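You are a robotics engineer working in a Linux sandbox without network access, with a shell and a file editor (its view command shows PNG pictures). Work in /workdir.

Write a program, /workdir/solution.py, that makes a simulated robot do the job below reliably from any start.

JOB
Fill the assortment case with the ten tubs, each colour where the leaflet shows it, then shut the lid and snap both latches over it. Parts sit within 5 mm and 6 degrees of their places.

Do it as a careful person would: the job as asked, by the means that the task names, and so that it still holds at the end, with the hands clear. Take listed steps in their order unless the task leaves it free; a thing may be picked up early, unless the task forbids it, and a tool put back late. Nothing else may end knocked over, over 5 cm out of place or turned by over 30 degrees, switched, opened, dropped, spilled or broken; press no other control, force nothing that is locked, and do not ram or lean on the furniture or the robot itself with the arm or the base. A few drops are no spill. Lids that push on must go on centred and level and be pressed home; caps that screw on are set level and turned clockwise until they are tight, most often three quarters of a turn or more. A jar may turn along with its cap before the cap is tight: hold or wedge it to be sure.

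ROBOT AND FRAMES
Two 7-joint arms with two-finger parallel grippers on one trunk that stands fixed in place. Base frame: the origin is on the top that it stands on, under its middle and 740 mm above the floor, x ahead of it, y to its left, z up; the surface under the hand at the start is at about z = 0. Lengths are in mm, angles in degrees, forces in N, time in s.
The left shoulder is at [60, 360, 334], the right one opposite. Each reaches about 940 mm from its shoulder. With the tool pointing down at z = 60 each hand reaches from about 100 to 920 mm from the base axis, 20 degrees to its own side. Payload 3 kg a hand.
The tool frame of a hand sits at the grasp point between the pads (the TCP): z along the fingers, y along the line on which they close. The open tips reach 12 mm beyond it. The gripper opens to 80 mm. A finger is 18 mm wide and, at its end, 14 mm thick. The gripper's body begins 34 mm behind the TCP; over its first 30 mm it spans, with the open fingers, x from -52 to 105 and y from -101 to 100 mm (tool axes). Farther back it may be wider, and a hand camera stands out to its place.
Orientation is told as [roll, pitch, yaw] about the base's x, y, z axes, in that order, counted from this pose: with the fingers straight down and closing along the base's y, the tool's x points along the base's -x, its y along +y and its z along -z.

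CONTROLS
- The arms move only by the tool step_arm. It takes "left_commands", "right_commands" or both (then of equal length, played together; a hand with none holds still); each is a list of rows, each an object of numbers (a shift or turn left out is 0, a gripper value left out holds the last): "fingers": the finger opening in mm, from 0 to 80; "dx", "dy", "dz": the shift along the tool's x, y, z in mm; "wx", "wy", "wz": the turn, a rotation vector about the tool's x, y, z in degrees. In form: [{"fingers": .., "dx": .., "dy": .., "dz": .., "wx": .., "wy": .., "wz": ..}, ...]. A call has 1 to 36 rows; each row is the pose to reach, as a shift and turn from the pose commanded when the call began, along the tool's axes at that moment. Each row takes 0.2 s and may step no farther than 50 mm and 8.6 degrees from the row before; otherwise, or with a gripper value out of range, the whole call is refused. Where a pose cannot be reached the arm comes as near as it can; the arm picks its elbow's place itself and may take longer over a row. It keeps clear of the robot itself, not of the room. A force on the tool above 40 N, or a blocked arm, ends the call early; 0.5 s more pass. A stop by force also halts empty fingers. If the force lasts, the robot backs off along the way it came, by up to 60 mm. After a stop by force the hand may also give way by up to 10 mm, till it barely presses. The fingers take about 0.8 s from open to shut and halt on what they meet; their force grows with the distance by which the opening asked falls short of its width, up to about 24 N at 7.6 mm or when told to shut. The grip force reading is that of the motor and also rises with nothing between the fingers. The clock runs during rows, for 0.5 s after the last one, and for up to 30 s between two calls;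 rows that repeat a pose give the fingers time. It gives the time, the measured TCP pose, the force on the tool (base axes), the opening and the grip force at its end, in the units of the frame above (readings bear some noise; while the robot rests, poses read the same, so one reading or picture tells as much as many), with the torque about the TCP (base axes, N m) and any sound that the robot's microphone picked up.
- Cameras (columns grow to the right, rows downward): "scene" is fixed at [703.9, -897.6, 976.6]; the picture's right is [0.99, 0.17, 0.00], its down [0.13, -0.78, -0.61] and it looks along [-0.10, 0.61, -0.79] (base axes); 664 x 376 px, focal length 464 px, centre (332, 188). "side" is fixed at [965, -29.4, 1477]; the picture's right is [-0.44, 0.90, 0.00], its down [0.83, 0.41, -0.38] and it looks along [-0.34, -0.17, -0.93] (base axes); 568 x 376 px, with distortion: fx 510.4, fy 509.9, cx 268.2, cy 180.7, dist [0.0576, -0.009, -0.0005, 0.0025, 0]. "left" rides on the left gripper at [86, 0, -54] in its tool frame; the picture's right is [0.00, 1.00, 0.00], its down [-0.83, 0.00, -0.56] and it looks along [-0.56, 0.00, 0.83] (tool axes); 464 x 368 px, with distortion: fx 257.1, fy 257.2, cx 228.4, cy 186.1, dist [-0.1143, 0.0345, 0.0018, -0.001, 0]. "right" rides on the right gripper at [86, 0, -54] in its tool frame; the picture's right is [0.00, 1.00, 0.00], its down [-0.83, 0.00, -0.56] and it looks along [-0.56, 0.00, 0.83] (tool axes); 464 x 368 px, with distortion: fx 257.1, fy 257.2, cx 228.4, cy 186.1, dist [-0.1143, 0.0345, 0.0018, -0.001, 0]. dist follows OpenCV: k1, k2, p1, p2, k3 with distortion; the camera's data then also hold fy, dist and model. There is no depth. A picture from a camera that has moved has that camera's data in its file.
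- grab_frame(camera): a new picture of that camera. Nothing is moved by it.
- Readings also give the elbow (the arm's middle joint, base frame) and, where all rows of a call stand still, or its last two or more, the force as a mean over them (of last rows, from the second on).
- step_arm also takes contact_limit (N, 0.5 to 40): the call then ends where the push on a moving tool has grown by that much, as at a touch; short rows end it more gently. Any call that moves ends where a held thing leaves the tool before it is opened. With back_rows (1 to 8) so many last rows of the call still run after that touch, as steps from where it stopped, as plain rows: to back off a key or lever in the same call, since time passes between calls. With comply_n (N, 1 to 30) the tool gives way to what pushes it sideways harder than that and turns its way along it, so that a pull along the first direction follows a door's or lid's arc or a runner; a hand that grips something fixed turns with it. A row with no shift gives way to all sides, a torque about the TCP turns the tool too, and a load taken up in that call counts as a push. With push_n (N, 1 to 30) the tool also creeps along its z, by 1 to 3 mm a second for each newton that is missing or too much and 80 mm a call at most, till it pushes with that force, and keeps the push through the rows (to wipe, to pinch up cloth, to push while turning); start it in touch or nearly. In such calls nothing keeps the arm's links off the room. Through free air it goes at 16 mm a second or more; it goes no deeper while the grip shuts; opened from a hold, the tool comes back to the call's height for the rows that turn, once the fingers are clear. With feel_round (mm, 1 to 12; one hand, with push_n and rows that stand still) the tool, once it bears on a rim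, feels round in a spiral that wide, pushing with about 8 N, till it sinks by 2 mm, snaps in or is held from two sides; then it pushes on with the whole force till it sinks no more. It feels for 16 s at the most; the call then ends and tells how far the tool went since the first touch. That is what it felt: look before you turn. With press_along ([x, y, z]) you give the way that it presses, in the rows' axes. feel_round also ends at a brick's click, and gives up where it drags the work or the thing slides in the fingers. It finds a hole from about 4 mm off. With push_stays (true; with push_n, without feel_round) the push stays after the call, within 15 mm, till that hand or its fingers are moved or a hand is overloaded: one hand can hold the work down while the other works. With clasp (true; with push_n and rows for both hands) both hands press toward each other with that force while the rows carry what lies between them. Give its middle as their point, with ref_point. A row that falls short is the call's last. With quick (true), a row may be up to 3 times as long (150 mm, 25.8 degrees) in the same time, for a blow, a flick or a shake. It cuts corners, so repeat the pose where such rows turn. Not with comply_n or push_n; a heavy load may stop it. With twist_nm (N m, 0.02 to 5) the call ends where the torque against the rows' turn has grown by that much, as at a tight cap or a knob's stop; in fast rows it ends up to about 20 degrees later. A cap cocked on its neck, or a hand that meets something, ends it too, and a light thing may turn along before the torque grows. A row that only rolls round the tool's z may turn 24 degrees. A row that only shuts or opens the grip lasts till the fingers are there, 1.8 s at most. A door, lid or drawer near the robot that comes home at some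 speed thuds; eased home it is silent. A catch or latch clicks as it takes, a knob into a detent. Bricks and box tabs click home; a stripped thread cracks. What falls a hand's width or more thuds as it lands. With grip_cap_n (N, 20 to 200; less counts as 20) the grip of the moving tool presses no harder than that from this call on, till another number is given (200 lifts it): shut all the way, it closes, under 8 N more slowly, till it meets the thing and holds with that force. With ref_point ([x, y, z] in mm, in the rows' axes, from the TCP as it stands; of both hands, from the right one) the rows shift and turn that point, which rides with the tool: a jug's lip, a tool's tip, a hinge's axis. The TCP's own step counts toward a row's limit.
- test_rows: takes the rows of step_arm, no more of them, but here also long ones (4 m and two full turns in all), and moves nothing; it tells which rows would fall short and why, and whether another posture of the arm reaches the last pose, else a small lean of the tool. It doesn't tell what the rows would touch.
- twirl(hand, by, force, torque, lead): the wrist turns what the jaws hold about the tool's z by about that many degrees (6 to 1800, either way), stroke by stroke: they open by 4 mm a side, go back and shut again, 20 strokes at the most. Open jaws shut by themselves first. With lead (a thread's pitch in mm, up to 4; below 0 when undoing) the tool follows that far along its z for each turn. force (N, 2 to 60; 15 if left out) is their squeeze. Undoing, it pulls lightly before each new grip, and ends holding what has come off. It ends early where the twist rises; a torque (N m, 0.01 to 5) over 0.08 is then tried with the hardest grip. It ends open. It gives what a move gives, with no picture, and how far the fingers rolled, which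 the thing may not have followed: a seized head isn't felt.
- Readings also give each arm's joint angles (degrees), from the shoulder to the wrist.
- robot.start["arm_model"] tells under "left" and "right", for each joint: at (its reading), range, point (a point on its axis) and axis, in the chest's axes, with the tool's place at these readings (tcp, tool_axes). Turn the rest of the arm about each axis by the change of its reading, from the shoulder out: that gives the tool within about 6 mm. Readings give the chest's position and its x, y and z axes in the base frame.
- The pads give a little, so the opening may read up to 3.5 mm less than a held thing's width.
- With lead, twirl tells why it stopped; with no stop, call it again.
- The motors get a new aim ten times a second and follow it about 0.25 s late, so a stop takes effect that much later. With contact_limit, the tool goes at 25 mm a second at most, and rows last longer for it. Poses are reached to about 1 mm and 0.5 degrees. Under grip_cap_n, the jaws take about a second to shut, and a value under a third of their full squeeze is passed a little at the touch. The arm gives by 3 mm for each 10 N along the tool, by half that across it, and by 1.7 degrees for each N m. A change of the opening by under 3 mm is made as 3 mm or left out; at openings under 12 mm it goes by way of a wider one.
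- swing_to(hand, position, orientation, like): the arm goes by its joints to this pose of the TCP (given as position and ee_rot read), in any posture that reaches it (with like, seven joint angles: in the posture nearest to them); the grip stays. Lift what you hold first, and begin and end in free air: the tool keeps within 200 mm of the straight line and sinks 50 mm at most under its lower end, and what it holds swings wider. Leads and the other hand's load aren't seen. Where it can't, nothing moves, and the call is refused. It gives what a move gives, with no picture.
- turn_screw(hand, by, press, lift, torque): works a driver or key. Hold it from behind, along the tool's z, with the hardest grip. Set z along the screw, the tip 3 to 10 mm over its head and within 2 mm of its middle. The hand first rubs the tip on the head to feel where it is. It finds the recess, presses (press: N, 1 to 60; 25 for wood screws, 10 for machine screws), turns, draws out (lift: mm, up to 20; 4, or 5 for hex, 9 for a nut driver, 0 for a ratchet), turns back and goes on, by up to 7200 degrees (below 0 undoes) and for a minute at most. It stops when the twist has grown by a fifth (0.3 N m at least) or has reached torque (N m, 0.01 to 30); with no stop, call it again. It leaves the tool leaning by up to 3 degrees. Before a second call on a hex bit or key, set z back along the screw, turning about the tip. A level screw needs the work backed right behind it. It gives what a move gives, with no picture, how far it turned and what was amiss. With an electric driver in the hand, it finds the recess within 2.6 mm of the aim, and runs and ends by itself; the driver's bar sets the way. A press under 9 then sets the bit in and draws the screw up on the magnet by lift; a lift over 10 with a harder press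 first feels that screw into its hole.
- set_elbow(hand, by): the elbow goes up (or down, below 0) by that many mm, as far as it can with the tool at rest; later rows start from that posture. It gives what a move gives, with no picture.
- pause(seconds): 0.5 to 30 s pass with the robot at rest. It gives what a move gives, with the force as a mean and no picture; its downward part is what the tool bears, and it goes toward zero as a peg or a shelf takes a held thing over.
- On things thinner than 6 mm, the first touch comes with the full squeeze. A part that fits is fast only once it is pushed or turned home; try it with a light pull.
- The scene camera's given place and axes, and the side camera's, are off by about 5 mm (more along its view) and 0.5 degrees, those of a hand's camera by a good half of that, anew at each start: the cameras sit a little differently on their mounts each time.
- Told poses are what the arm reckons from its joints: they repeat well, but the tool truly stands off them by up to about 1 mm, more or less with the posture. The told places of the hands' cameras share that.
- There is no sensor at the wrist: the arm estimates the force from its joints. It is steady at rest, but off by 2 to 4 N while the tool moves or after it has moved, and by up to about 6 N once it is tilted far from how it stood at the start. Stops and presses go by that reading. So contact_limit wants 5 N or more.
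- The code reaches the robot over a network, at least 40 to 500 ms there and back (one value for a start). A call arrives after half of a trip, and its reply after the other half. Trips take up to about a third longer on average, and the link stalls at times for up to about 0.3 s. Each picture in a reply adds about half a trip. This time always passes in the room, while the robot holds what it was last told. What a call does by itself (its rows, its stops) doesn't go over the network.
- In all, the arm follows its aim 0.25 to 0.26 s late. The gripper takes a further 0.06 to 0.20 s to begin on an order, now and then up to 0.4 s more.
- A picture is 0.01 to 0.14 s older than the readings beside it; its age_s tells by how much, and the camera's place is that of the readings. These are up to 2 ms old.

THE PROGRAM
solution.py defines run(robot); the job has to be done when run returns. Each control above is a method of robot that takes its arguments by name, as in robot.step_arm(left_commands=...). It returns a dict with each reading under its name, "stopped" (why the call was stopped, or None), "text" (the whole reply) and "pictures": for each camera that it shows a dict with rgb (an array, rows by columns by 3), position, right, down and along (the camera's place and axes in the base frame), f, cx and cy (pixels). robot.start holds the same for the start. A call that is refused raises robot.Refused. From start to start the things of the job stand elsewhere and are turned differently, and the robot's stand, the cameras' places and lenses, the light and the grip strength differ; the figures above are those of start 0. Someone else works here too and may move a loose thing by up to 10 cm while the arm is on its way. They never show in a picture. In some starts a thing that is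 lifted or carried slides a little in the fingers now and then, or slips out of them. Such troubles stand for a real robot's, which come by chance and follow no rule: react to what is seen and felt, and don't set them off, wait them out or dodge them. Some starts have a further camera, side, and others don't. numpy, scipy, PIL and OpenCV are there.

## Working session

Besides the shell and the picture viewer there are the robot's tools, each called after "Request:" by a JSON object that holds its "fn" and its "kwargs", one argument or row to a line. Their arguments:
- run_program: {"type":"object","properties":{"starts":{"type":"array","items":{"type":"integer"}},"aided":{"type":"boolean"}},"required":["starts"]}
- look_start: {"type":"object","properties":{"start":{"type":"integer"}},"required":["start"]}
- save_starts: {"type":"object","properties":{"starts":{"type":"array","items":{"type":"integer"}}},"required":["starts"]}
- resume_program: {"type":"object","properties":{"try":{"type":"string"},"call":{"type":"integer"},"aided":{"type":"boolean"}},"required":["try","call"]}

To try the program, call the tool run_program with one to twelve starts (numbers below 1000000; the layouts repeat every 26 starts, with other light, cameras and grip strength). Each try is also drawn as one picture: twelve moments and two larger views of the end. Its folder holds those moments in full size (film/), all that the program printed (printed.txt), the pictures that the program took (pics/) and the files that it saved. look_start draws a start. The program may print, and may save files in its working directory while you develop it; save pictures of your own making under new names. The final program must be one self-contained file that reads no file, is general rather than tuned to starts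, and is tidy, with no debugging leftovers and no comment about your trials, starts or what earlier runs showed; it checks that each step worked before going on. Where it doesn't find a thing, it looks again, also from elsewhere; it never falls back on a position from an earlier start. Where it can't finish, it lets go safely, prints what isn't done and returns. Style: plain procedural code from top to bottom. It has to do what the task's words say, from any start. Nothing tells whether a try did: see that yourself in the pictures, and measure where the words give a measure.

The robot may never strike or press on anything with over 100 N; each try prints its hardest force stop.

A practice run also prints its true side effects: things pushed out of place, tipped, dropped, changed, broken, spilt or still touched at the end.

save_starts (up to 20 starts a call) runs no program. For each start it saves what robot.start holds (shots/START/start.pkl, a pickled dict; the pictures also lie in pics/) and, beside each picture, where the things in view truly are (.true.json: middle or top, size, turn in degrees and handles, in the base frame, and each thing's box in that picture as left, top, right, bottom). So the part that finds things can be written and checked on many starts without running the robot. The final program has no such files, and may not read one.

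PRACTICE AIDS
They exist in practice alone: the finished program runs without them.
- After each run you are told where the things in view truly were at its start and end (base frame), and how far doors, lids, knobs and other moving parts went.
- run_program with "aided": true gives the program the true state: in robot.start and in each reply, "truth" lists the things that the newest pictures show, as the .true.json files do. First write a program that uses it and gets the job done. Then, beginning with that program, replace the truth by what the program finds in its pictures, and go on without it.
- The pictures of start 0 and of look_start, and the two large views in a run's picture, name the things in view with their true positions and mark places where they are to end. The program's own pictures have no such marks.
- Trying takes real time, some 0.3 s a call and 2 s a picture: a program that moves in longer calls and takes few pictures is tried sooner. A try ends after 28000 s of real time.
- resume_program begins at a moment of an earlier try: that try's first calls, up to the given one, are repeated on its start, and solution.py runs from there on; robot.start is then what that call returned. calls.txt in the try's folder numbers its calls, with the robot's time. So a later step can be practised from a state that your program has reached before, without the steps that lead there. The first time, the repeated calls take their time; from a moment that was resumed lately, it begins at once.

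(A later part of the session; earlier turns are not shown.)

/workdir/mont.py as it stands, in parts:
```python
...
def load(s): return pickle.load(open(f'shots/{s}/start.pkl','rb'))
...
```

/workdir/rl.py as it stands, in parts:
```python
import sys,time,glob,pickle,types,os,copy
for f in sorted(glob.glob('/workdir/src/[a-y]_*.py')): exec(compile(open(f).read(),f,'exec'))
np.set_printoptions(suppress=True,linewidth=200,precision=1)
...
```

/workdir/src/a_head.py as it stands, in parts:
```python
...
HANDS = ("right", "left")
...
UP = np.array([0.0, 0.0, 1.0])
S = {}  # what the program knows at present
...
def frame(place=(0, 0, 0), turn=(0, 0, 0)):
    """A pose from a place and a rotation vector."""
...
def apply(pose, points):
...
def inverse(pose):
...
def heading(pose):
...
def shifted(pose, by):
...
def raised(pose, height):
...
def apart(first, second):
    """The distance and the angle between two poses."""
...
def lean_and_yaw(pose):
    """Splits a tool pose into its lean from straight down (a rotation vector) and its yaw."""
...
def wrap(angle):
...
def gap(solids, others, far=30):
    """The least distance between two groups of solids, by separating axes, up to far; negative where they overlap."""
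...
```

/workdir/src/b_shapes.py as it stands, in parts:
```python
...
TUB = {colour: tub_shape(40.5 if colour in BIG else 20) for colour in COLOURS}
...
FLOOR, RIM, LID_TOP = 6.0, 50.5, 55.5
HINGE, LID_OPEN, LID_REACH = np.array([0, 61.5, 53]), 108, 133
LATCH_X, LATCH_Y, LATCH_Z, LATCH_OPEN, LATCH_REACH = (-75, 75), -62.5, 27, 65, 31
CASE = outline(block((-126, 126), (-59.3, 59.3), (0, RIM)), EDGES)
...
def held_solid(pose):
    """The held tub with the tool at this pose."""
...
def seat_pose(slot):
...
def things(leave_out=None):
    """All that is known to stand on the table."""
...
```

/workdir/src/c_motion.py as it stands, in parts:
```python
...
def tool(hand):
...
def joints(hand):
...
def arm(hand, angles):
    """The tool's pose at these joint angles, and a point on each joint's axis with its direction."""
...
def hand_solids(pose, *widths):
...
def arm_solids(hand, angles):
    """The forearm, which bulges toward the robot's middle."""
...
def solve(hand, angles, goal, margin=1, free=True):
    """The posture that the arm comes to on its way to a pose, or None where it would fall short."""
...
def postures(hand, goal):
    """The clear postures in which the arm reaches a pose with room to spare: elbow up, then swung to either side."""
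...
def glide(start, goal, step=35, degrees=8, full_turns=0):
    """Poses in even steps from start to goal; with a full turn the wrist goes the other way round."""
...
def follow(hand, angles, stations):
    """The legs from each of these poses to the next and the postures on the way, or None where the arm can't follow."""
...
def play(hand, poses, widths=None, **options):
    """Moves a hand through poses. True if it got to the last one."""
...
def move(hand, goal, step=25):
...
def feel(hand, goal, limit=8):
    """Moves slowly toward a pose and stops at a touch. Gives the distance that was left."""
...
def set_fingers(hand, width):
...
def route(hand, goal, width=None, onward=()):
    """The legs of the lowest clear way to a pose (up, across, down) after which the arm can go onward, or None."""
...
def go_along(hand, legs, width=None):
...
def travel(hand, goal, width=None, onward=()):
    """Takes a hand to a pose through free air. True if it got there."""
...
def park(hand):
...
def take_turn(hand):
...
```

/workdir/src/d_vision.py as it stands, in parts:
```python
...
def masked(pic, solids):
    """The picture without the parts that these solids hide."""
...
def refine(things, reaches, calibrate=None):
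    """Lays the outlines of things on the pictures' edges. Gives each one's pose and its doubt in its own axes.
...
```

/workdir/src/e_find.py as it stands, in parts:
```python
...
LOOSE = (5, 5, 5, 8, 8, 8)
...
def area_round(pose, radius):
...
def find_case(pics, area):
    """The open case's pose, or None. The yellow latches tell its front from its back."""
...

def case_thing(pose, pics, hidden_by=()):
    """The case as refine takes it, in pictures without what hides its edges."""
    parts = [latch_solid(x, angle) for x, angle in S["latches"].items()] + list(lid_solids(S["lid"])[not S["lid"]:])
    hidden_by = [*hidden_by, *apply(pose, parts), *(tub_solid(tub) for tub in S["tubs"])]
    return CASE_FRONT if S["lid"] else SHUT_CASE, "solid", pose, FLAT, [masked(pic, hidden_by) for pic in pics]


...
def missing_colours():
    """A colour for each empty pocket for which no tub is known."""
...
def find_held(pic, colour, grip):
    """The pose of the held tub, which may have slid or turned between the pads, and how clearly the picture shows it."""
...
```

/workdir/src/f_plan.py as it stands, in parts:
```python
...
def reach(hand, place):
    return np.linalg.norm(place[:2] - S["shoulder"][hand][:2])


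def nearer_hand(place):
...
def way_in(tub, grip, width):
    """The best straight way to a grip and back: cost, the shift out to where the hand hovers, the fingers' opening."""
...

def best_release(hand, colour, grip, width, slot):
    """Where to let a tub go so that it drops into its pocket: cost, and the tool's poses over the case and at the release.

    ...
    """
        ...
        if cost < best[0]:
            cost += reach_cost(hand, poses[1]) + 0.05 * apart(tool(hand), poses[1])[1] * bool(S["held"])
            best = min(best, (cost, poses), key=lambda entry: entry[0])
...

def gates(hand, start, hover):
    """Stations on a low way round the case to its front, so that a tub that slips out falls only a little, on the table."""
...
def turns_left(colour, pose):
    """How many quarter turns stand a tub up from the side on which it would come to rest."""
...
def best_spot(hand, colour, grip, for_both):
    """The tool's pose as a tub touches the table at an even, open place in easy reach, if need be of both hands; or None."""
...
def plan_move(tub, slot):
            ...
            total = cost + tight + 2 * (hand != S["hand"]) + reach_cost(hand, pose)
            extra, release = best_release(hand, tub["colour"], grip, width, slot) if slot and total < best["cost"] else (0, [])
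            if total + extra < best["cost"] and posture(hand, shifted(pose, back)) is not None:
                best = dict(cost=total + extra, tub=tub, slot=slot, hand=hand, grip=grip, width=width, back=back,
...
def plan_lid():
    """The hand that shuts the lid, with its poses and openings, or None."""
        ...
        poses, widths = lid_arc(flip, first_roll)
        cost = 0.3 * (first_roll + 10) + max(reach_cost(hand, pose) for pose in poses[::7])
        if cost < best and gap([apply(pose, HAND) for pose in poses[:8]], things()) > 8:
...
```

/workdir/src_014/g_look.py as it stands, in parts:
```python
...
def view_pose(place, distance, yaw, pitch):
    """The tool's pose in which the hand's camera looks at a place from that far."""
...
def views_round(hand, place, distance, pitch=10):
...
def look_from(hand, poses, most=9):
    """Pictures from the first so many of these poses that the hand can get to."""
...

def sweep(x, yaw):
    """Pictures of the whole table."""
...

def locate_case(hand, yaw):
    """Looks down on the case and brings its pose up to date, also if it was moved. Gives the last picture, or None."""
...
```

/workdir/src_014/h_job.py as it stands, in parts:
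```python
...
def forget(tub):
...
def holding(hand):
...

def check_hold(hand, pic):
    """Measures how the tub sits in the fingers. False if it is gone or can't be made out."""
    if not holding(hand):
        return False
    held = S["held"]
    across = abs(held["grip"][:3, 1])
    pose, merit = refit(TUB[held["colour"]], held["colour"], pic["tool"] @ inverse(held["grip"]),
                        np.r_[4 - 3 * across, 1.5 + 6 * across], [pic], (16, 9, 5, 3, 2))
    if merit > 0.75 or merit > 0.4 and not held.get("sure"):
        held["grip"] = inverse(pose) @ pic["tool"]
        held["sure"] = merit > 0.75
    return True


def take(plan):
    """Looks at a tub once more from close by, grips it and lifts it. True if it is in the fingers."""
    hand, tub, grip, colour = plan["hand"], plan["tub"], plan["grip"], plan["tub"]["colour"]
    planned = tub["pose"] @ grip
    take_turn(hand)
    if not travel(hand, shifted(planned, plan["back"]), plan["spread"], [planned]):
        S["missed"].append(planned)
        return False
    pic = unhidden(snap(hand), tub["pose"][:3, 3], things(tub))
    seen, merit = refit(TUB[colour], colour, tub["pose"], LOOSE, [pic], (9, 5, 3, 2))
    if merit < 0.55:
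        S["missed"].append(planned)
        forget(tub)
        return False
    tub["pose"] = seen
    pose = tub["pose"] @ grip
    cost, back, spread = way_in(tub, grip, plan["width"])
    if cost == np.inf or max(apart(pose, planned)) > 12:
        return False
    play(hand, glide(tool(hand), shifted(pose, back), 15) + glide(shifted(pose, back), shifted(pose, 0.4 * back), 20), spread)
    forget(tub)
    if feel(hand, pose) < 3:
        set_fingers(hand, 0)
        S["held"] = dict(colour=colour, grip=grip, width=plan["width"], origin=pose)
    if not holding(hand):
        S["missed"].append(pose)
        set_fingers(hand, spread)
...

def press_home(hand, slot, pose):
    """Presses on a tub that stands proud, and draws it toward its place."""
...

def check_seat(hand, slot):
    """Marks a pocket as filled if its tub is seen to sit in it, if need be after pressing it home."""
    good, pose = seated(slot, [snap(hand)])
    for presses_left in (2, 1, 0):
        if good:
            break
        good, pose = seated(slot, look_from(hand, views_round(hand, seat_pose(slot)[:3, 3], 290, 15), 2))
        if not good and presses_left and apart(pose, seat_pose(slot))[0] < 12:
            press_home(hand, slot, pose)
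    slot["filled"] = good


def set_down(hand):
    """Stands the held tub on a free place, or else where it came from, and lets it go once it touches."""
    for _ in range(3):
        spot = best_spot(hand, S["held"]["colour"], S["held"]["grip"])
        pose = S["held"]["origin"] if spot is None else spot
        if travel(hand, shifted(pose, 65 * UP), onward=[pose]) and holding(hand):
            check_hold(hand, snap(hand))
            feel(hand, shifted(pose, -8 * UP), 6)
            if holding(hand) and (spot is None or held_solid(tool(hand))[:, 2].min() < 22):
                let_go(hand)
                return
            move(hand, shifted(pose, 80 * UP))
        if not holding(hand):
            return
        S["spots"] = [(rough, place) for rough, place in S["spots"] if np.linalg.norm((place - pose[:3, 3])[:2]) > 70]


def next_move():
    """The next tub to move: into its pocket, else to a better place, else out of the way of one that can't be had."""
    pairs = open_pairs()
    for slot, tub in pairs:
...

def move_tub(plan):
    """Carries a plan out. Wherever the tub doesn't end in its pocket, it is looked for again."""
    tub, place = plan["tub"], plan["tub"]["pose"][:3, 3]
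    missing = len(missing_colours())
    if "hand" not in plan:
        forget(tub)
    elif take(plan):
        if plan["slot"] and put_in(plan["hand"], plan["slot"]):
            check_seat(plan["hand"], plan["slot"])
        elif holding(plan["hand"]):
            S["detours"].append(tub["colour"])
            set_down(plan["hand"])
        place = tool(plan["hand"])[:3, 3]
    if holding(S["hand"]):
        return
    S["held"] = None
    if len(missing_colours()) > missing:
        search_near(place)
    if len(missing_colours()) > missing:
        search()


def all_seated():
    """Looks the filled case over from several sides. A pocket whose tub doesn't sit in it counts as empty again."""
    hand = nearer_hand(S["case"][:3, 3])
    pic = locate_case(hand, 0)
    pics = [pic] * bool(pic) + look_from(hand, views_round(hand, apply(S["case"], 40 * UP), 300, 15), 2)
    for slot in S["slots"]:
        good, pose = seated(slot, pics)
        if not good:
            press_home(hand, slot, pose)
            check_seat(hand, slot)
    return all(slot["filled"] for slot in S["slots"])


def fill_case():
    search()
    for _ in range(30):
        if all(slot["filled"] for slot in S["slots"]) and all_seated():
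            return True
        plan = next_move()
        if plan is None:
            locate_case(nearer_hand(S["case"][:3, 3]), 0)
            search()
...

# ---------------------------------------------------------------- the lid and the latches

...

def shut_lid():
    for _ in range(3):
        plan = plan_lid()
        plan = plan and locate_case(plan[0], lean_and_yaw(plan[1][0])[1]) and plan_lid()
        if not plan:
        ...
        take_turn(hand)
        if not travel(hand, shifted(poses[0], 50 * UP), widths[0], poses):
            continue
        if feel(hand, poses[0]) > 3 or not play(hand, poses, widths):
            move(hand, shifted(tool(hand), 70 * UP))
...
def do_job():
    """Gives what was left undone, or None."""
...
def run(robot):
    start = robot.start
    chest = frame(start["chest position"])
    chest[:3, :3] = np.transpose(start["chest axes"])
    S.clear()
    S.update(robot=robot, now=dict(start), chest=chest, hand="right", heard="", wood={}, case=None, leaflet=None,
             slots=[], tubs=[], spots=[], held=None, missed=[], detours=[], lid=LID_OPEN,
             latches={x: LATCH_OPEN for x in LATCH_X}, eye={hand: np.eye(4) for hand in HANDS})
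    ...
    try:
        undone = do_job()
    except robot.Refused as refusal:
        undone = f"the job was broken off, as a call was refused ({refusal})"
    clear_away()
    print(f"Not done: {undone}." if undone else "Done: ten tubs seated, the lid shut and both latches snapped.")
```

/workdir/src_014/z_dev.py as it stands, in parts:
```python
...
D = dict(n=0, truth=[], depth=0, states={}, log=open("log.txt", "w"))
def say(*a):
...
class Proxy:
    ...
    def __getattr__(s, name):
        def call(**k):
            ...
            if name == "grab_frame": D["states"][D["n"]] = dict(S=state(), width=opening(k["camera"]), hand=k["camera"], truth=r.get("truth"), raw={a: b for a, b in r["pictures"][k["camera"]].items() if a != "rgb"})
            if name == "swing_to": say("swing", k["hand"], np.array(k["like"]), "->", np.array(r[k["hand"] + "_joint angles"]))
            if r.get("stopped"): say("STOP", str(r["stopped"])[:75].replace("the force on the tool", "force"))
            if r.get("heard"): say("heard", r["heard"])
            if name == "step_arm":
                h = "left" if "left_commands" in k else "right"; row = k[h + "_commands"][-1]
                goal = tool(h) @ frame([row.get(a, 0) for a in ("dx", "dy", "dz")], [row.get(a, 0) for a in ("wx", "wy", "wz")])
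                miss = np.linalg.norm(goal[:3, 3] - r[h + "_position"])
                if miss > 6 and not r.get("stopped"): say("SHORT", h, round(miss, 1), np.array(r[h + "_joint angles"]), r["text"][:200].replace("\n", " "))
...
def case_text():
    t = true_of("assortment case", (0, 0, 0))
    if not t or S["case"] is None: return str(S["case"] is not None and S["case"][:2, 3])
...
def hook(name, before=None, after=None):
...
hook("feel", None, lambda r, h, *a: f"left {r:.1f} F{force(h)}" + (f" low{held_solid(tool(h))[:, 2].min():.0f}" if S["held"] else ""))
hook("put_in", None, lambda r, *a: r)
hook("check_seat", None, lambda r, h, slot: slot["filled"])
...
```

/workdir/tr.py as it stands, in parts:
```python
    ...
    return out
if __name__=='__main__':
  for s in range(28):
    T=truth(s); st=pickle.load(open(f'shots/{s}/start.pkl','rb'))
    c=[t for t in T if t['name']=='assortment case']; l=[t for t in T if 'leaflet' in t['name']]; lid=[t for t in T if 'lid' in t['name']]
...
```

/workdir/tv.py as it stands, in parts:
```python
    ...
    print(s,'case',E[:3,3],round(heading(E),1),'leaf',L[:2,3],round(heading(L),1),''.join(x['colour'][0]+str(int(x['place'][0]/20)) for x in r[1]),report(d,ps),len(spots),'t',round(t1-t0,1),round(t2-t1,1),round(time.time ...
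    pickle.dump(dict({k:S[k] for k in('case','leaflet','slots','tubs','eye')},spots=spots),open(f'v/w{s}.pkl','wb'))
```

```bash
cd /workdir; python3 - <<'E'
p='src/f_plan.py'; s=open(p).read()
s=s.replace("def best_release(hand, colour, grip, width, slot):","def best_release(hand, start, colour, grip, width, slot):")
s=s.replace('''0.05 * apart(tool(hand), poses[1])[1] * bool(S["held"])''','''0.03 * apart(start, poses[1])[1]''')
s=s.replace('''            extra, release = best_release(hand, tub["colour"], grip, width, slot) if slot and total < best["cost"] else (0, [])
''','''            extra, release = 0, []
            if slot and total < best["cost"]:
                extra, release = best_release(hand, pose, tub["colour"], grip, width, slot)
''')
open(p,'w').write(s)

p='src/g_look.py'; s=open(p).read()
a=s.index('def locate_case')
s=s[:a]+'''def locate_case(hand):
    """Looks down on the case and brings its pose up to date, also if it was moved. Gives the picture in a list, else []."""
    for _ in range(3):
        yaw = lean_and_yaw(tool(hand))[1]
        yaws = sorted(heading(S["case"]) + np.array([90, -90]), key=lambda other: abs(wrap(other - yaw)))
        above = [view_pose(apply(S["case"], (0, -20, 330)), 0, other, 20) for other in yaws]
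        pics = look_from(hand, above + views_round(hand, apply(S["case"], 30 * UP), 350), 1)
        if not pics:
            break
        shape, colour, pose, spread, clear = case_thing(S["case"], without_load(pics))
        pose, doubt = refine([(shape, colour, pose, spread, clear)], (6, 3, 2, 2))[0]
        if quality(shape, pose, clear, colour, 0.3) > 0.55 and doubt[:2].max() < 0.6:
            S["case"], S["case_seen_by"] = pose, hand
            return pics
        pics = without_load(pics + look_from(hand, views_round(hand, apply(S["case"], 30 * UP), 420), 2))
        pose = find_case(pics, area_round(S["case"], 160))
        if pose is not None:
            S["case"] = refine([case_thing(pose, pics)], (6, 3, 2))[0][0]
    return []


def case_has_moved(pic):
    """Whether a picture from close by shows that the case isn't where it was."""
    return quality(CASE, S["case"], case_thing(S["case"], without_load([pic]))[4], "solid", 0.05) < 0.33


def seated(slot, pics):
    """Whether the pictures show the right tub level in a pocket, and the pose that fits it best."""
    colour, seat = slot["colour"], seat_pose(slot)
    pose, merit = refit(TUB[colour]["top"], colour, seat, (3, 3, 3, 3, 3, 3), pics, (7, 4, 2, 2))
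    distance, angle = apart(seat @ frame(22 * UP), pose @ frame(22 * UP))
    return merit > 0.5 and distance < 3.5 and angle < 4.5, pose
'''
s=s.replace('''def sweep(x, yaw):''','''def without_load(pics):
    return [masked(pic, [held_solid(pic["tool"])]) for pic in pics] if S["held"] else pics


def sweep(x, yaw):''')
open(p,'w').write(s)

p='src/e_find.py'; s=open(p).read()
s=s.replace("def case_thing(pose, pics, hidden_by=()):","def case_thing(pose, pics):").replace("hidden_by = [*hidden_by, *apply","hidden_by = [*apply")
open(p,'w').write(s)

p='src/h_job.py'; s=open(p).read()
a=s.index('def check_hold'); b=s.index('def press_home')
s=s[:a]+'''def check_hold(hand, pic):
    """Measures how the tub sits in the fingers. False if it is gone or can't be made out."""
    if not holding(hand):
        return False
    pose, merit = find_held(pic, S["held"]["colour"], S["held"]["grip"])
    if merit > 190:
        S["held"]["grip"] = inverse(pose) @ pic["tool"]
    return merit > 190


def take(plan):
    """Looks at a tub once more from close by, grips it and lifts it. True if it is in the fingers."""
    hand, tub, grip, colour = plan["hand"], plan["tub"], plan["grip"], plan["tub"]["colour"]
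    planned = tub["pose"] @ grip
    hover = shifted(planned, plan["back"])
    carry = plan["release"] and [hover, *gates(hand, hover, plan["release"][0]), *plan["release"]]
    take_turn(hand)
    if not travel(hand, hover, plan["spread"], [planned, *carry]):
        S["barred"].append((hand, planned))
        return False
    pic = unhidden(snap(hand), tub["pose"][:3, 3], things(tub))
    seen, merit = refit(TUB[colour], colour, tub["pose"], LOOSE, [pic], (9, 5, 3, 2))
    if merit < 0.55:
        S["missed"].append(planned)
        forget(tub)
        return False
    tub["pose"] = seen
    pose = tub["pose"] @ grip
    cost, back, spread = way_in(tub, grip, plan["width"])
    if cost == np.inf or max(apart(pose, planned)) > 12:
        return False
    play(hand, glide(tool(hand), shifted(pose, back), 15) + glide(shifted(pose, back), shifted(pose, 0.4 * back), 20), spread)
    forget(tub)
    if feel(hand, pose) < 3:
        set_fingers(hand, 0)
        S["held"] = dict(colour=colour, grip=grip, width=plan["width"], origin=pose)
    if not holding(hand):
        S["missed"].append(pose)
        set_fingers(hand, spread)
        S["held"] = None
    move(hand, shifted(tool(hand), back), 12)
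    return holding(hand)


def let_go(hand):
    set_fingers(hand, S["held"]["width"] + 16)
    S["held"] = None
    move(hand, shifted(tool(hand), 80 * UP), 15)


def release_for(hand, slot):
    """The tool's poses with the held tub just over the case and at its release, or None."""
    held = S["held"]
    return best_release(hand, tool(hand), held["colour"], held["grip"], held["width"], slot)[1] if holding(hand) else None


def carry(hand, slot):
    """Takes the held tub to the front of the case, as far as there is a low way."""
    poses = release_for(hand, slot)
    stations = gates(hand, tool(hand), poses[0]) if poses else []
    while stations and holding(hand):
        go_along(hand, route(hand, stations.pop(0), onward=stations + poses))


def put_in(hand, slot):
    """Lowers the held tub into its pocket and lets it go. False if it is still held or was lost on the way."""
    just_located = False
    for _ in range(5):
        poses = release_for(hand, slot)
        if not poses or not travel(hand, poses[0], onward=poses[1:]):
            return False
        pic = snap(hand)
        poses = check_hold(hand, pic) and release_for(hand, slot)
        if not poses:
            return False
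        if max(apart(tool(hand), poses[0])) > 14:
            continue
        if just_located or not case_has_moved(pic):
            S["case_seen_by"] = None
            move(hand, poses[0])
            feel(hand, poses[1])
            if holding(hand) and held_solid(tool(hand))[:, 2].min() < RIM - 12:
                let_go(hand)
                return True
            move(hand, shifted(poses[0], 20 * UP))
        just_located = holding(hand) and bool(locate_case(hand))
    return False


'''+s[b:]
a=s.index('def check_seat'); b=s.index('def next_move')
s=s[:a]+'''def check_seat(hand, slot):
    """Marks a pocket as filled if its tub is seen to sit in it, if need be after pressing it home."""
    good, pose = seated(slot, [snap(hand)] + locate_case(hand))
    for presses_left in (2, 1, 0):
        if good:
            break
        good, pose = seated(slot, locate_case(hand) + look_from(hand, views_round(hand, seat_pose(slot)[:3, 3], 290, 15), 2))
        if not good and presses_left and apart(pose, seat_pose(slot))[0] < 12:
            press_home(hand, slot, pose)
    slot["filled"] = good


def set_down(hand):
    """Stands the held tub on a free place, or else where it came from, and lets it go once it touches."""
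    held = S["held"]
    was_upright = (held["origin"] @ inverse(held["grip"]))[2, 2] > 0.8
    for _ in range(4):
        spot = best_spot(hand, held["colour"], held["grip"], was_upright)
        pose = held["origin"] if spot is None else spot
        if travel(hand, shifted(pose, 65 * UP), onward=[pose]) and holding(hand):
            check_hold(hand, snap(hand))
            feel(hand, shifted(pose, -12 * UP), 6)
            if holding(hand) and (spot is None or held_solid(tool(hand))[:, 2].min() < 22):
                let_go(hand)
                return
            move(hand, shifted(pose, 80 * UP))
        if not holding(hand):
            return
        S["spots"] = [(rough, place) for rough, place in S["spots"] if np.linalg.norm((place - pose[:3, 3])[:2]) > 70]


'''+s[b:]
a=s.index('def move_tub'); b=s.index('# ---------------------------------------------------------------- the lid')
s=s[:a]+'''def move_tub(plan):
    """Carries a plan out. Wherever the tub doesn't end in its pocket, it is looked for again."""
    tub, hand, slot = plan["tub"], plan.get("hand"), plan.get("slot")
    missing, place = len(missing_colours()), tub["pose"][:3, 3]
    if slot and S["case_seen_by"] != hand:
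        locate_case(hand)
    if not hand:
        forget(tub)
    elif take(plan):
        if check_hold(hand, snap(hand)) and slot:
            carry(hand, slot)
            if put_in(hand, slot):
                check_seat(hand, slot)
        if holding(hand):
            S["detours"].append(tub["colour"])
            set_down(hand)
        place = tool(hand)[:3, 3]
    if holding(S["hand"]):
        return
    S["held"] = None
    if len(missing_colours()) > missing:
        search_near(place)
    if len(missing_colours()) > missing:
        search()


def all_seated():
    """Looks the filled case over from several sides. A pocket whose tub doesn't sit in it counts as empty again."""
    hand = nearer_hand(S["case"][:3, 3])
    pics = locate_case(hand) + look_from(hand, views_round(hand, apply(S["case"], 40 * UP), 300, 15), 2)
    for slot in S["slots"]:
        good, pose = seated(slot, pics)
        if not good:
            press_home(hand, slot, pose)
            check_seat(hand, slot)
    return all(slot["filled"] for slot in S["slots"])


def fill_case():
    search()
    for _ in range(45):
        if all(slot["filled"] for slot in S["slots"]) and all_seated():
            return True
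        plan = next_move()
        if plan is None:
            S["tubs"], S["barred"] = [], []
            locate_case(nearer_hand(S["case"][:3, 3]))
            search()
            plan = next_move()
        if plan is None:
            return False
        move_tub(plan)
        if S["held"]:
            return False
    return False


'''+s[b:]
s=s.replace("locate_case(plan[0], lean_and_yaw(plan[1][0])[1])","locate_case(plan[0])").replace('locate_case(nearer_hand(S["case"][:3, 3]), 0)','locate_case(nearer_hand(S["case"][:3, 3]))')
s=s.replace('''    try:
        undone = do_job()
    except robot.Refused as refusal:
        undone = f"the job was broken off, as a call was refused ({refusal})"
''','''    undone = do_job()
''')
s=s.replace('''heard="", wood={}, case=None, leaflet=None,
             slots=[], tubs=[], spots=[], held=None, missed=[], detours=[], lid=LID_OPEN,''','''heard="", wood={}, case=None, case_seen_by=None,
             leaflet=None, slots=[], tubs=[], spots=[], held=None, missed=[], barred=[], detours=[], lid=LID_OPEN,''')
open(p,'w').write(s)

p='src/z_dev.py'; s=open(p).read()
s=s.replace('''            if r.get("stopped"):''','''            if name == "test_rows" and "fall short" in r["text"]: say("VETO", r["text"][:130])
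            if r.get("stopped"):''')
s=s.replace('''hook("put_in", None''','''hook("case_has_moved", None, lambda r, *a: f"{r} q{D['q']:.2f}" if r else None)
hook("find_held", None, lambda r, pic, colour, grip: f"m{r[1]:.0f} slid{(inverse(pic['tool']) @ r[0])[:3, 3] - inverse(grip)[:3, 3]} {apart(r[0], pic['tool'] @ inverse(grip))[1]:.0f}deg" if r[1] < 230 or max(apart(r[0], pic['tool'] @ inverse(grip))) > 3.5 else None)
hook("put_in", None''')
open(p,'w').write(s)
E
cat > tp.py <<'E'
"""offline test of the real job logic with mocked robot and vision"""
import sys,time,glob,pickle,types,copy
for f in sorted(glob.glob('src/[a-y]_*.py')): exec(compile(open(f).read(),f,'exec'))
np.set_printoptions(suppress=True,linewidth=200,precision=1)
from tr import truth
class Mock:
    class Refused(Exception): pass
    def __init__(s,start): s.start=start; s.calls=0; s.swings=0; s.loaded=0; s.high=0
    def put(s,h,T,q):
        e=Rotation.from_matrix((T@frame(turn=(0,180,0)))[:3,:3]).as_euler('xyz',degrees=True)
        return {h+'_position':T[:3,3].tolist(),h+'_ee_rot':e.tolist(),h+'_joint angles':list(q),'stopped':None}
    def step_arm(s,**k):
        h='left' if 'left_commands' in k else 'right'; T=tool(h); rows=k[h+'_commands']; s.calls+=1; assert len(rows)<=36
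        P=[T@frame([r.get(a,0) for a in('dx','dy','dz')],[r.get(a,0) for a in('wx','wy','wz')]) for r in rows]
        q=joints(h); at=T
        for a,b in zip([T]+P,P):
            d,w=apart(a,b); assert d<=50 and w<=8.6,(d,w)
            n=solve(h,q,b,0)
            if n is None: print('   SHORT',h,q,b[:3,3],sys._getframe(3).f_code.co_name,sys._getframe(4).f_code.co_name); break
            q,at=n,b
        r=s.put(h,at,q)
        if S['held']: s.high=max(s.high,at[2,3])
        if 'fingers' in rows[-1]: r[h+'_width']=max(rows[-1]['fingers'],W['width'] if sys._getframe(3).f_code.co_name=='take' else 0)
        return r
    def test_rows(s,**k): return dict(text='ok')
    def swing_to(s,hand,position,orientation,like): s.swings+=1; s.loaded+=bool(S['held']); T=arm(hand,like)[0]; assert np.linalg.norm(T[:3,3]-position)<3; return s.put(hand,T,like)
W=dict(width=0,loose=[])
def setup(s):
    st=pickle.load(open(f'shots/{s}/start.pkl','rb')); S.clear()
    chest=frame(st['chest position']); chest[:3,:3]=np.transpose(st['chest axes'])
    S.update(robot=Mock(st),now=dict(st),chest=chest,held=None,lid=108,latches={x:65 for x in LATCH_X},hand='right',heard='',missed=[],barred=[],detours=[],case_seen_by=None,tubs=[],slots=[],case=None,leaflet=None)
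    S['shoulder']={h:arm(h,joints(h))[1][1] for h in HANDS}
    for h in HANDS[::-1]: move(h,raised(tool(h),380)); assert park(h)
    try: S.update(pickle.load(open(f'v/w{s}.pkl','rb')))
    except FileNotFoundError:
        c=[t for t in truth(s) if t['name']=='assortment case'][0]; S['case']=frame([*c['centre'][:2],0],(0,0,c['yaw']))@frame((0,2.7,0))
        S['leaflet']=frame((S['case'][0,3]-170,S['case'][1,3]+230,0),(0,0,90))
    for t in S['tubs']: t['sure']=True
    S['spots']=[(r,p) for r,p in S.get('spots',[]) if p[1]>-720]
def snap(hand): return dict(tool=tool(hand))
def unhidden(pic,*a): return pic
def refit(shape,colour,pose,*a): return pose,1
def check_hold(hand,pic): return True
def case_has_moved(pic): return False
def seated(slot,pics): return True,None
def locate_case(hand):
    yaw=lean_and_yaw(tool(hand))[1]; yaws=sorted(heading(S["case"])+np.array([90,-90]),key=lambda o:abs(wrap(o-yaw)))
    S['case_seen_by']=hand; return look_from(hand,[view_pose(apply(S["case"],(0,-20,330)),0,o,20) for o in yaws]+views_round(hand,apply(S["case"],30*UP),350),1)
_let_go=let_go
def let_go(hand):
    if sys._getframe(1).f_code.co_name=='set_down':
        P=tool(hand)@inverse(S['held']['grip']); c=S['held']['colour']; ax=abs(P[2,:3]).argmax(); v=P[:3,ax]*np.sign(P[2,ax]); k=np.cross(v,UP); P[:3,:3]=frame(turn=k/(np.linalg.norm(k)+1e-9)*np.degrees(np.arccos(min(v[2],1))))[:3,:3]@P[:3,:3]; P[2,3]-=apply(P,TUB[c]['solid'])[:,2].min()
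        W['loose'].append(dict(colour=c,pose=P,sure=True)); W['what']=f"spot{P[:2,3].round()}t{turns_left(c,P)}"
    else: W['what']=f"in{held_solid(tool(hand))[:,2].min():.0f}"
    _let_go(hand)
def search_near(place): S['tubs']+=W['loose']; W['loose']=[]
def search(): pass
_move_tub=move_tub
def move_tub(p):
    W.update(width=p['width'],what='FAIL'); R=S['robot']; sw=R.swings,R.loaded; R.high=0; j=_move_tub(p)
    if V or p['cost']>36 or 'in' not in W['what'] or R.loaded>sw[1]: print(f"  {p['tub']['colour'][:3]} {p['hand'][0]} c{p['cost']:.0f} w{p['width']:.0f} {W['what']} sw{R.swings-sw[0]}/{R.loaded-sw[1]} z{R.high:.0f}",end=';')
if __name__=='__main__':
    V=len(sys.argv)>2
    for s in eval(sys.argv[1]):
        t0=time.time(); setup(s); print(s,'yaw%.0f'%heading(S['case']),len(S['tubs']),end=''); r=fill_case(); print('  =>',r,sum(x['filled'] for x in S['slots']),'calls',S['robot'].calls,'sw',S['robot'].swings,'t%.0f'%(time.time()-t0))
E
python3 tp.py [0] v; (python3 tp.py [2,3,4,6,7,8] > /tmp/o1 2>&1 &  python3 tp.py [9,11,12,14,15,17,19] > /tmp/o2 2>&1; wait); cat /tmp/o1 /tmp/o2
```

```text
0 yaw88 10  ora r c26 w55 in15 sw0/0 z157;  whi r c8 w55 in29 sw0/0 z151;  red r c7 w40 in31 sw0/0 z140;  yel r c6 w40 in29 sw0/0 z150;  yel l c9 w40 in29 sw0/0 z151;  gre l c6 w40 in29 sw0/0 z152;  red l c7 w40 in31 sw0/0 z150;  blu r c10 w40 in29 sw0/0 z150;  blu r c11 w40 in29 sw0/0 z150;  gre r c13 w40 in29 sw0/0 z150;  => True 10 calls 143 sw 0 t20
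2 yaw-175 10  => True 10 calls 152 sw 0 t34
3 yaw-36 10  ora r c40 w55 FAIL sw1/0 z0;  ora r c45 w55 FAIL sw0/0 z0;  ora r c51 w55 in15 sw1/0 z155;  => True 10 calls 157 sw 3 t35
4 yaw97 10  red r c20 w55 spot[ 394. -670.]t0 sw1/1 z360;  => True 10 calls 155 sw 1 t25
6 yaw90 10  => True 10 calls 146 sw 0 t20
7 yaw176 10  gre l c20 w55 spot[668. 210.]t0 sw0/0 z129;  red r c42 w40 FAIL sw1/0 z0;  red r c32 w40 spot[390.  12.]t0 sw0/0 z270;  => True 10 calls 187 sw 2 t40
8 yaw157 9   SHORT right [  84.6  -28.3 -102.3  155.9   78.5    7.4   33.7] [ 453.4 -427.3   82.4] take move_tub
   SHORT right [  86.   -29.7 -103.4  155.4   79.2    6.1   32.6] [ 450.3 -430.4   88. ] feel take
  red r c17 w40 FAIL sw1/0 z0;  => False 8 calls 128 sw 2 t30
9 yaw-68 10  ora r c43 w55 in17 sw1/0 z154;  => True 10 calls 167 sw 2 t35
11 yaw84 10  gre r c20 w55 spot[ 549. -439.]t0 sw0/0 z131;  gre l c23 w55 spot[578. 306.]t0 sw0/0 z130;  => True 10 calls 169 sw 0 t26
12 yaw90 10  gre r c11 w55 spot[500. 109.]t0 sw0/0 z190;  => True 10 calls 154 sw 0 t23
14 yaw86 10  blu r c9 w55 spot[470. 111.]t0 sw0/0 z142;  => True 10 calls 150 sw 0 t18
15 yaw15 10  gre r c65 w55 in32 sw0/0 z150;  gre l c38 w40 spot[485. 135.]t0 sw0/0 z140;  => True 10 calls 173 sw 0 t37
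17 yaw1 10  ora r c36 w55 in13 sw0/0 z156;  blu l c2 w55 spot[500. 140.]t0 sw0/0 z150;  gre l c2 w55 spot[500. 140.]t0 sw0/0 z150;  => True 10 calls 172 sw 0 t38
19 yaw-47 10  ora r c37 w55 FAIL sw1/0 z0;  ora r c44 w55 in15 sw1/0 z150;  => True 10 calls 159 sw 3 t36
```

```bash
cd /workdir; cat src/*.py > solution.py; python3 -c "import ast;ast.parse(open('solution.py').read())"; python3 -m pyflakes solution.py 2>&1 | head; python3 tq.py [0,2,3,7,8,9,15,17,19]
```

```text
python3.13: No module named pyflakes
0 yaw88 lid r roll10 True | 13 push r 18/60 back 28/-90 gap30 calls8 | 12 push r 18/90 back 33/-85 gap23 calls9 [True, True, np.True_] sw 0 t3
2 yaw-175 lid r roll10 True | 8 push l 0/90 back 28/-90 gap30 calls7 | 10 push l 0/90 back 28/-90 gap30 calls7 [True, True, np.True_] sw 0 t3
3 yaw-36 lid l roll10 True | 12 push r 0/90 back 28/-90 gap30 calls9 | 9 push r 0/90 back 28/90 gap28 calls14 [True, True, np.True_] sw 0 t3
7 yaw176 lid r roll10 True | 9 push l 0/90 back 28/-90 gap20 calls7 | 11 push l 0/90 back 28/-90 gap30 calls7 [True, True, np.True_] sw 0 t3
8 yaw157 lid r roll10 True | 10 push l 0/90 back 33/-85 gap20 calls7 | 11 push l 0/90 back 28/-90 gap8 calls7 [True, True, np.True_] sw 0 t3
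9 yaw-68 lid l roll10 False | 4 push r 18/90 back 33/-85 gap20 calls8 | 10 push r 0/120 back 33/-85 gap30 calls8 [True, True, np.True_] sw 0 t3
15 yaw15 lid r roll10 True | 12 push r 0/90 back 33/-95 gap18 calls8 | 12 push r 18/90 back 15/-90 gap21 calls8 [True, True, np.True_] sw 0 t3
17 yaw1 lid r roll10 True | 12 push r 0/90 back 33/-95 gap30 calls8 | 10 push r 0/90 back 33/-95 gap30 calls8 [True, True, np.True_] sw 0 t3
19 yaw-47 lid l roll10 True | 11 push r 0/90 back 28/-90 gap30 calls8 | 14 push r 0/60 back 33/-85 gap25 calls28 [True, True, np.True_] sw 2 t4
```

```bash
cd /workdir; cat > a_.py <<'E'
from tp import *
setup(9); S['tubs']=[]
for x in S['slots']: x['filled']=True
for i in range(4):
    plan=plan_lid()
    if not plan: print('none'); break
    h,P,Wd=plan; take_turn(h); print(h,P[0][:3,3],P[-1][:3,3],lean_and_yaw(P[0]))
    for q in postures(h,P[-1]):
        f=follow(h,q,[*P[::-1],shifted(P[0],50*UP),raised(P[0],360)]); print('  ',q, f and (f[1][-1],gap([arm_solids(h,a) for a in f[1]],things())))
    g=shifted(P[0],50*UP); print('  room',gap(hand_solids(g,80,Wd[0]),things()),gap(hand_solids(raised(g,320),80,Wd[0]),things()))
    ok=travel(h,g,Wd[0],P); print(ok)
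    if ok: break
    S['barred'].append((h,P[0]))
E
python3 a_.py
```

```text
left [ 548.4 -178.4  178.2] [ 402.3 -237.3   60.9] (array([-3.7,  9.3,  0. ]), np.float64(291.97067745621644))
  room 30 30
False
left [ 548.4 -178.4  178.2] [ 402.3 -237.3   60.9] (array([-3.7,  9.3,  0. ]), np.float64(111.97067745621641))
  room 30 30
False
right [ 548.4 -178.4  178.2] [ 402.3 -237.3   60.9] (array([-3.7,  9.3,  0. ]), np.float64(111.97067745621641))
   [ -82.    58.    68.2  161.1 -137.1   40.7   -9.5] (array([-59.4,  43.5,  99.2, 109.7, -38.4,  90.7, -61.6]), 30)
  room 30 30
True
```

```bash
cd /workdir; for s in 26 29 30 31 32 33; do echo "== $s"; grep -n -B3 -A3 -E "lid_height" runs/014_start$s/log.txt | grep -v refit | cut -c1-130 | sed 's/^[0-9]*[-:]//' | head -7; grep -B2 -A1 thud runs/014_start$s/log.txt | tail -4 | cut -c1-130; done 2>&1 | head -70
```

```text
== 26
 233   461s  feel = left 1.0 F[0.2 0.7 1.1]
 237   472s    STOP stopped in row 8 (left hand): force changed by as much as w
 237   475s   feel = left 7.1 F[0.5 1.1 0.3]
 238   476s  lid_height = 54.6
 239   477s shut_lid = True
 242   486s  locate_case = True q0.71 case [ 468.1 -158.4] 88.3 err[-0.4 -0.8] 0.3
 247   499s    swing left [ 60.8  15.6   8.2 103.9 -35.   54.2  86.1] -> [ 60.5  15.7   8.6 103.8 -34.9  54.5  86. ]
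== 29
 245   454s  heard thud
 248   464s    STOP stopped in row 8 (left hand): force changed by as much as w
 248   467s   feel = left 6.7 F[-0.3  0.1  0.6]
 249   468s  lid_height = 54.2
 250   469s shut_lid = True
 253   479s  locate_case = True q0.82 case [ 521.8 -208.3] -35.8 err[-0.1  0.6] 0.2
 262   501s  take_places = True right
 241   446s  locate_case = True q0.81 case [ 520.6 -209.2] -35.9 err[-0.6 -0.9] 0.1
 244   454s  feel = left 0.8 F[-2.3 -0.5  0.2]
 245   454s  heard thud
 248   464s    STOP stopped in row 8 (left hand): force changed by as much as w
== 30
 270   478s  feel = left 0.7 F[-0.4  1.5 -0.4]
 274   488s    STOP stopped in row 8 (left hand): force changed by as much as w
 274   490s   feel = left 7.3 F[-0.3  0.7  1.4]
 275   491s  lid_height = 54.8
 276   492s shut_lid = True
 281   504s  locate_case = True q0.87 case [ 485.5 -169.3] 97.5 err[-0.  -0.2] 0.5
 291   528s  take_places = True right
== 31
 236   411s  feel = left 0.3 F[ 0.2 -1.1  0.7]
 240   421s    STOP stopped in row 8 (right hand): force changed by as much as 
 240   423s   feel = left 8.1 F[ 0.9 -0.7  1.3]
 241   424s  lid_height = 55.5
 242   425s shut_lid = True
 244   429s  locate_case = True q0.88 case [ 494.2 -154.6] -173.6 err[-0. -1.] 0.4
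 251   446s  take_places = True left
== 32
 279   498s  feel = left 0.5 F[-0.6 -1.1  1.1]
 283   509s    STOP stopped in row 8 (right hand): force changed by as much as 
 283   511s   feel = left 7.5 F[-1.1  1.   0.8]
 284   512s  lid_height = 55.0
 285   514s shut_lid = True
 287   517s  locate_case = True q0.97 case [ 486.7 -175.6] 89.6 err[0.4 0.6] -0.4
 291   529s    swing left [ 62.1  21.8   4.   92.7 -17.4  60.4  43.3] -> [ 60.9  21.8   5.5  92.7 -18.2  60.5  43.8]
  60   117s  set_down 
  62   118s    STOP stopped in row 9 (right hand): the held thing left the tool; the commanded 
  62   118s    heard thud
  62   121s   travel = FAILED right [ 650. -640.   97.] at [ 652.2 -545.8  230.2] [ 15.3  16.5 -29.7 120.6 -40.   34.8 -95.4]
== 33
 330   667s  heard thud
 333   678s    STOP stopped in row 8 (right hand): force changed by as much as 
 333   681s   feel = left 7.7 F[-1.1  1.3  3. ]
 334   682s  lid_height = 55.2
 335   683s shut_lid = True
 337   686s  locate_case = True q1.00 case [ 490.2 -184.3] 175.6 err[0.5 0.7] -0.4
 344   700s  take_places = True left
 327   660s  locate_case = True q0.72 case [ 490.5 -184. ] 175.6 err[0.3 0.4] -0.4
 329   667s  feel = left 0.8 F[0.4 0.  1.9]
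 330   667s  heard thud
 333   678s    STOP stopped in row 8 (right hand): force changed by as much as 
```

```bash
cd /workdir; python3 - <<'E'
p='src/f_plan.py'; s=open(p).read()
s=s.replace("for pose in poses[::7])","for pose in poses[::11])")
open(p,'w').write(s)
p='src/h_job.py'; s=open(p).read()
s=s.replace('''def shut_lid():
    for _ in range(3):''','''def shut_lid():
    for _ in range(6):''').replace('''widths[0], poses):
            continue''','''widths[0], poses):
            S["barred"].append((hand, poses[0]))
            continue''')
open(p,'w').write(s)
E
python3 tq.py [9] ; cat src/*.py > solution.py
```

```text
9 yaw-68 lid r roll10 True | 4 push r 18/90 back 33/-85 gap30 calls8 | 10 push r 0/120 back 33/-85 gap30 calls8 [True, True, np.True_] sw 1 t3
```

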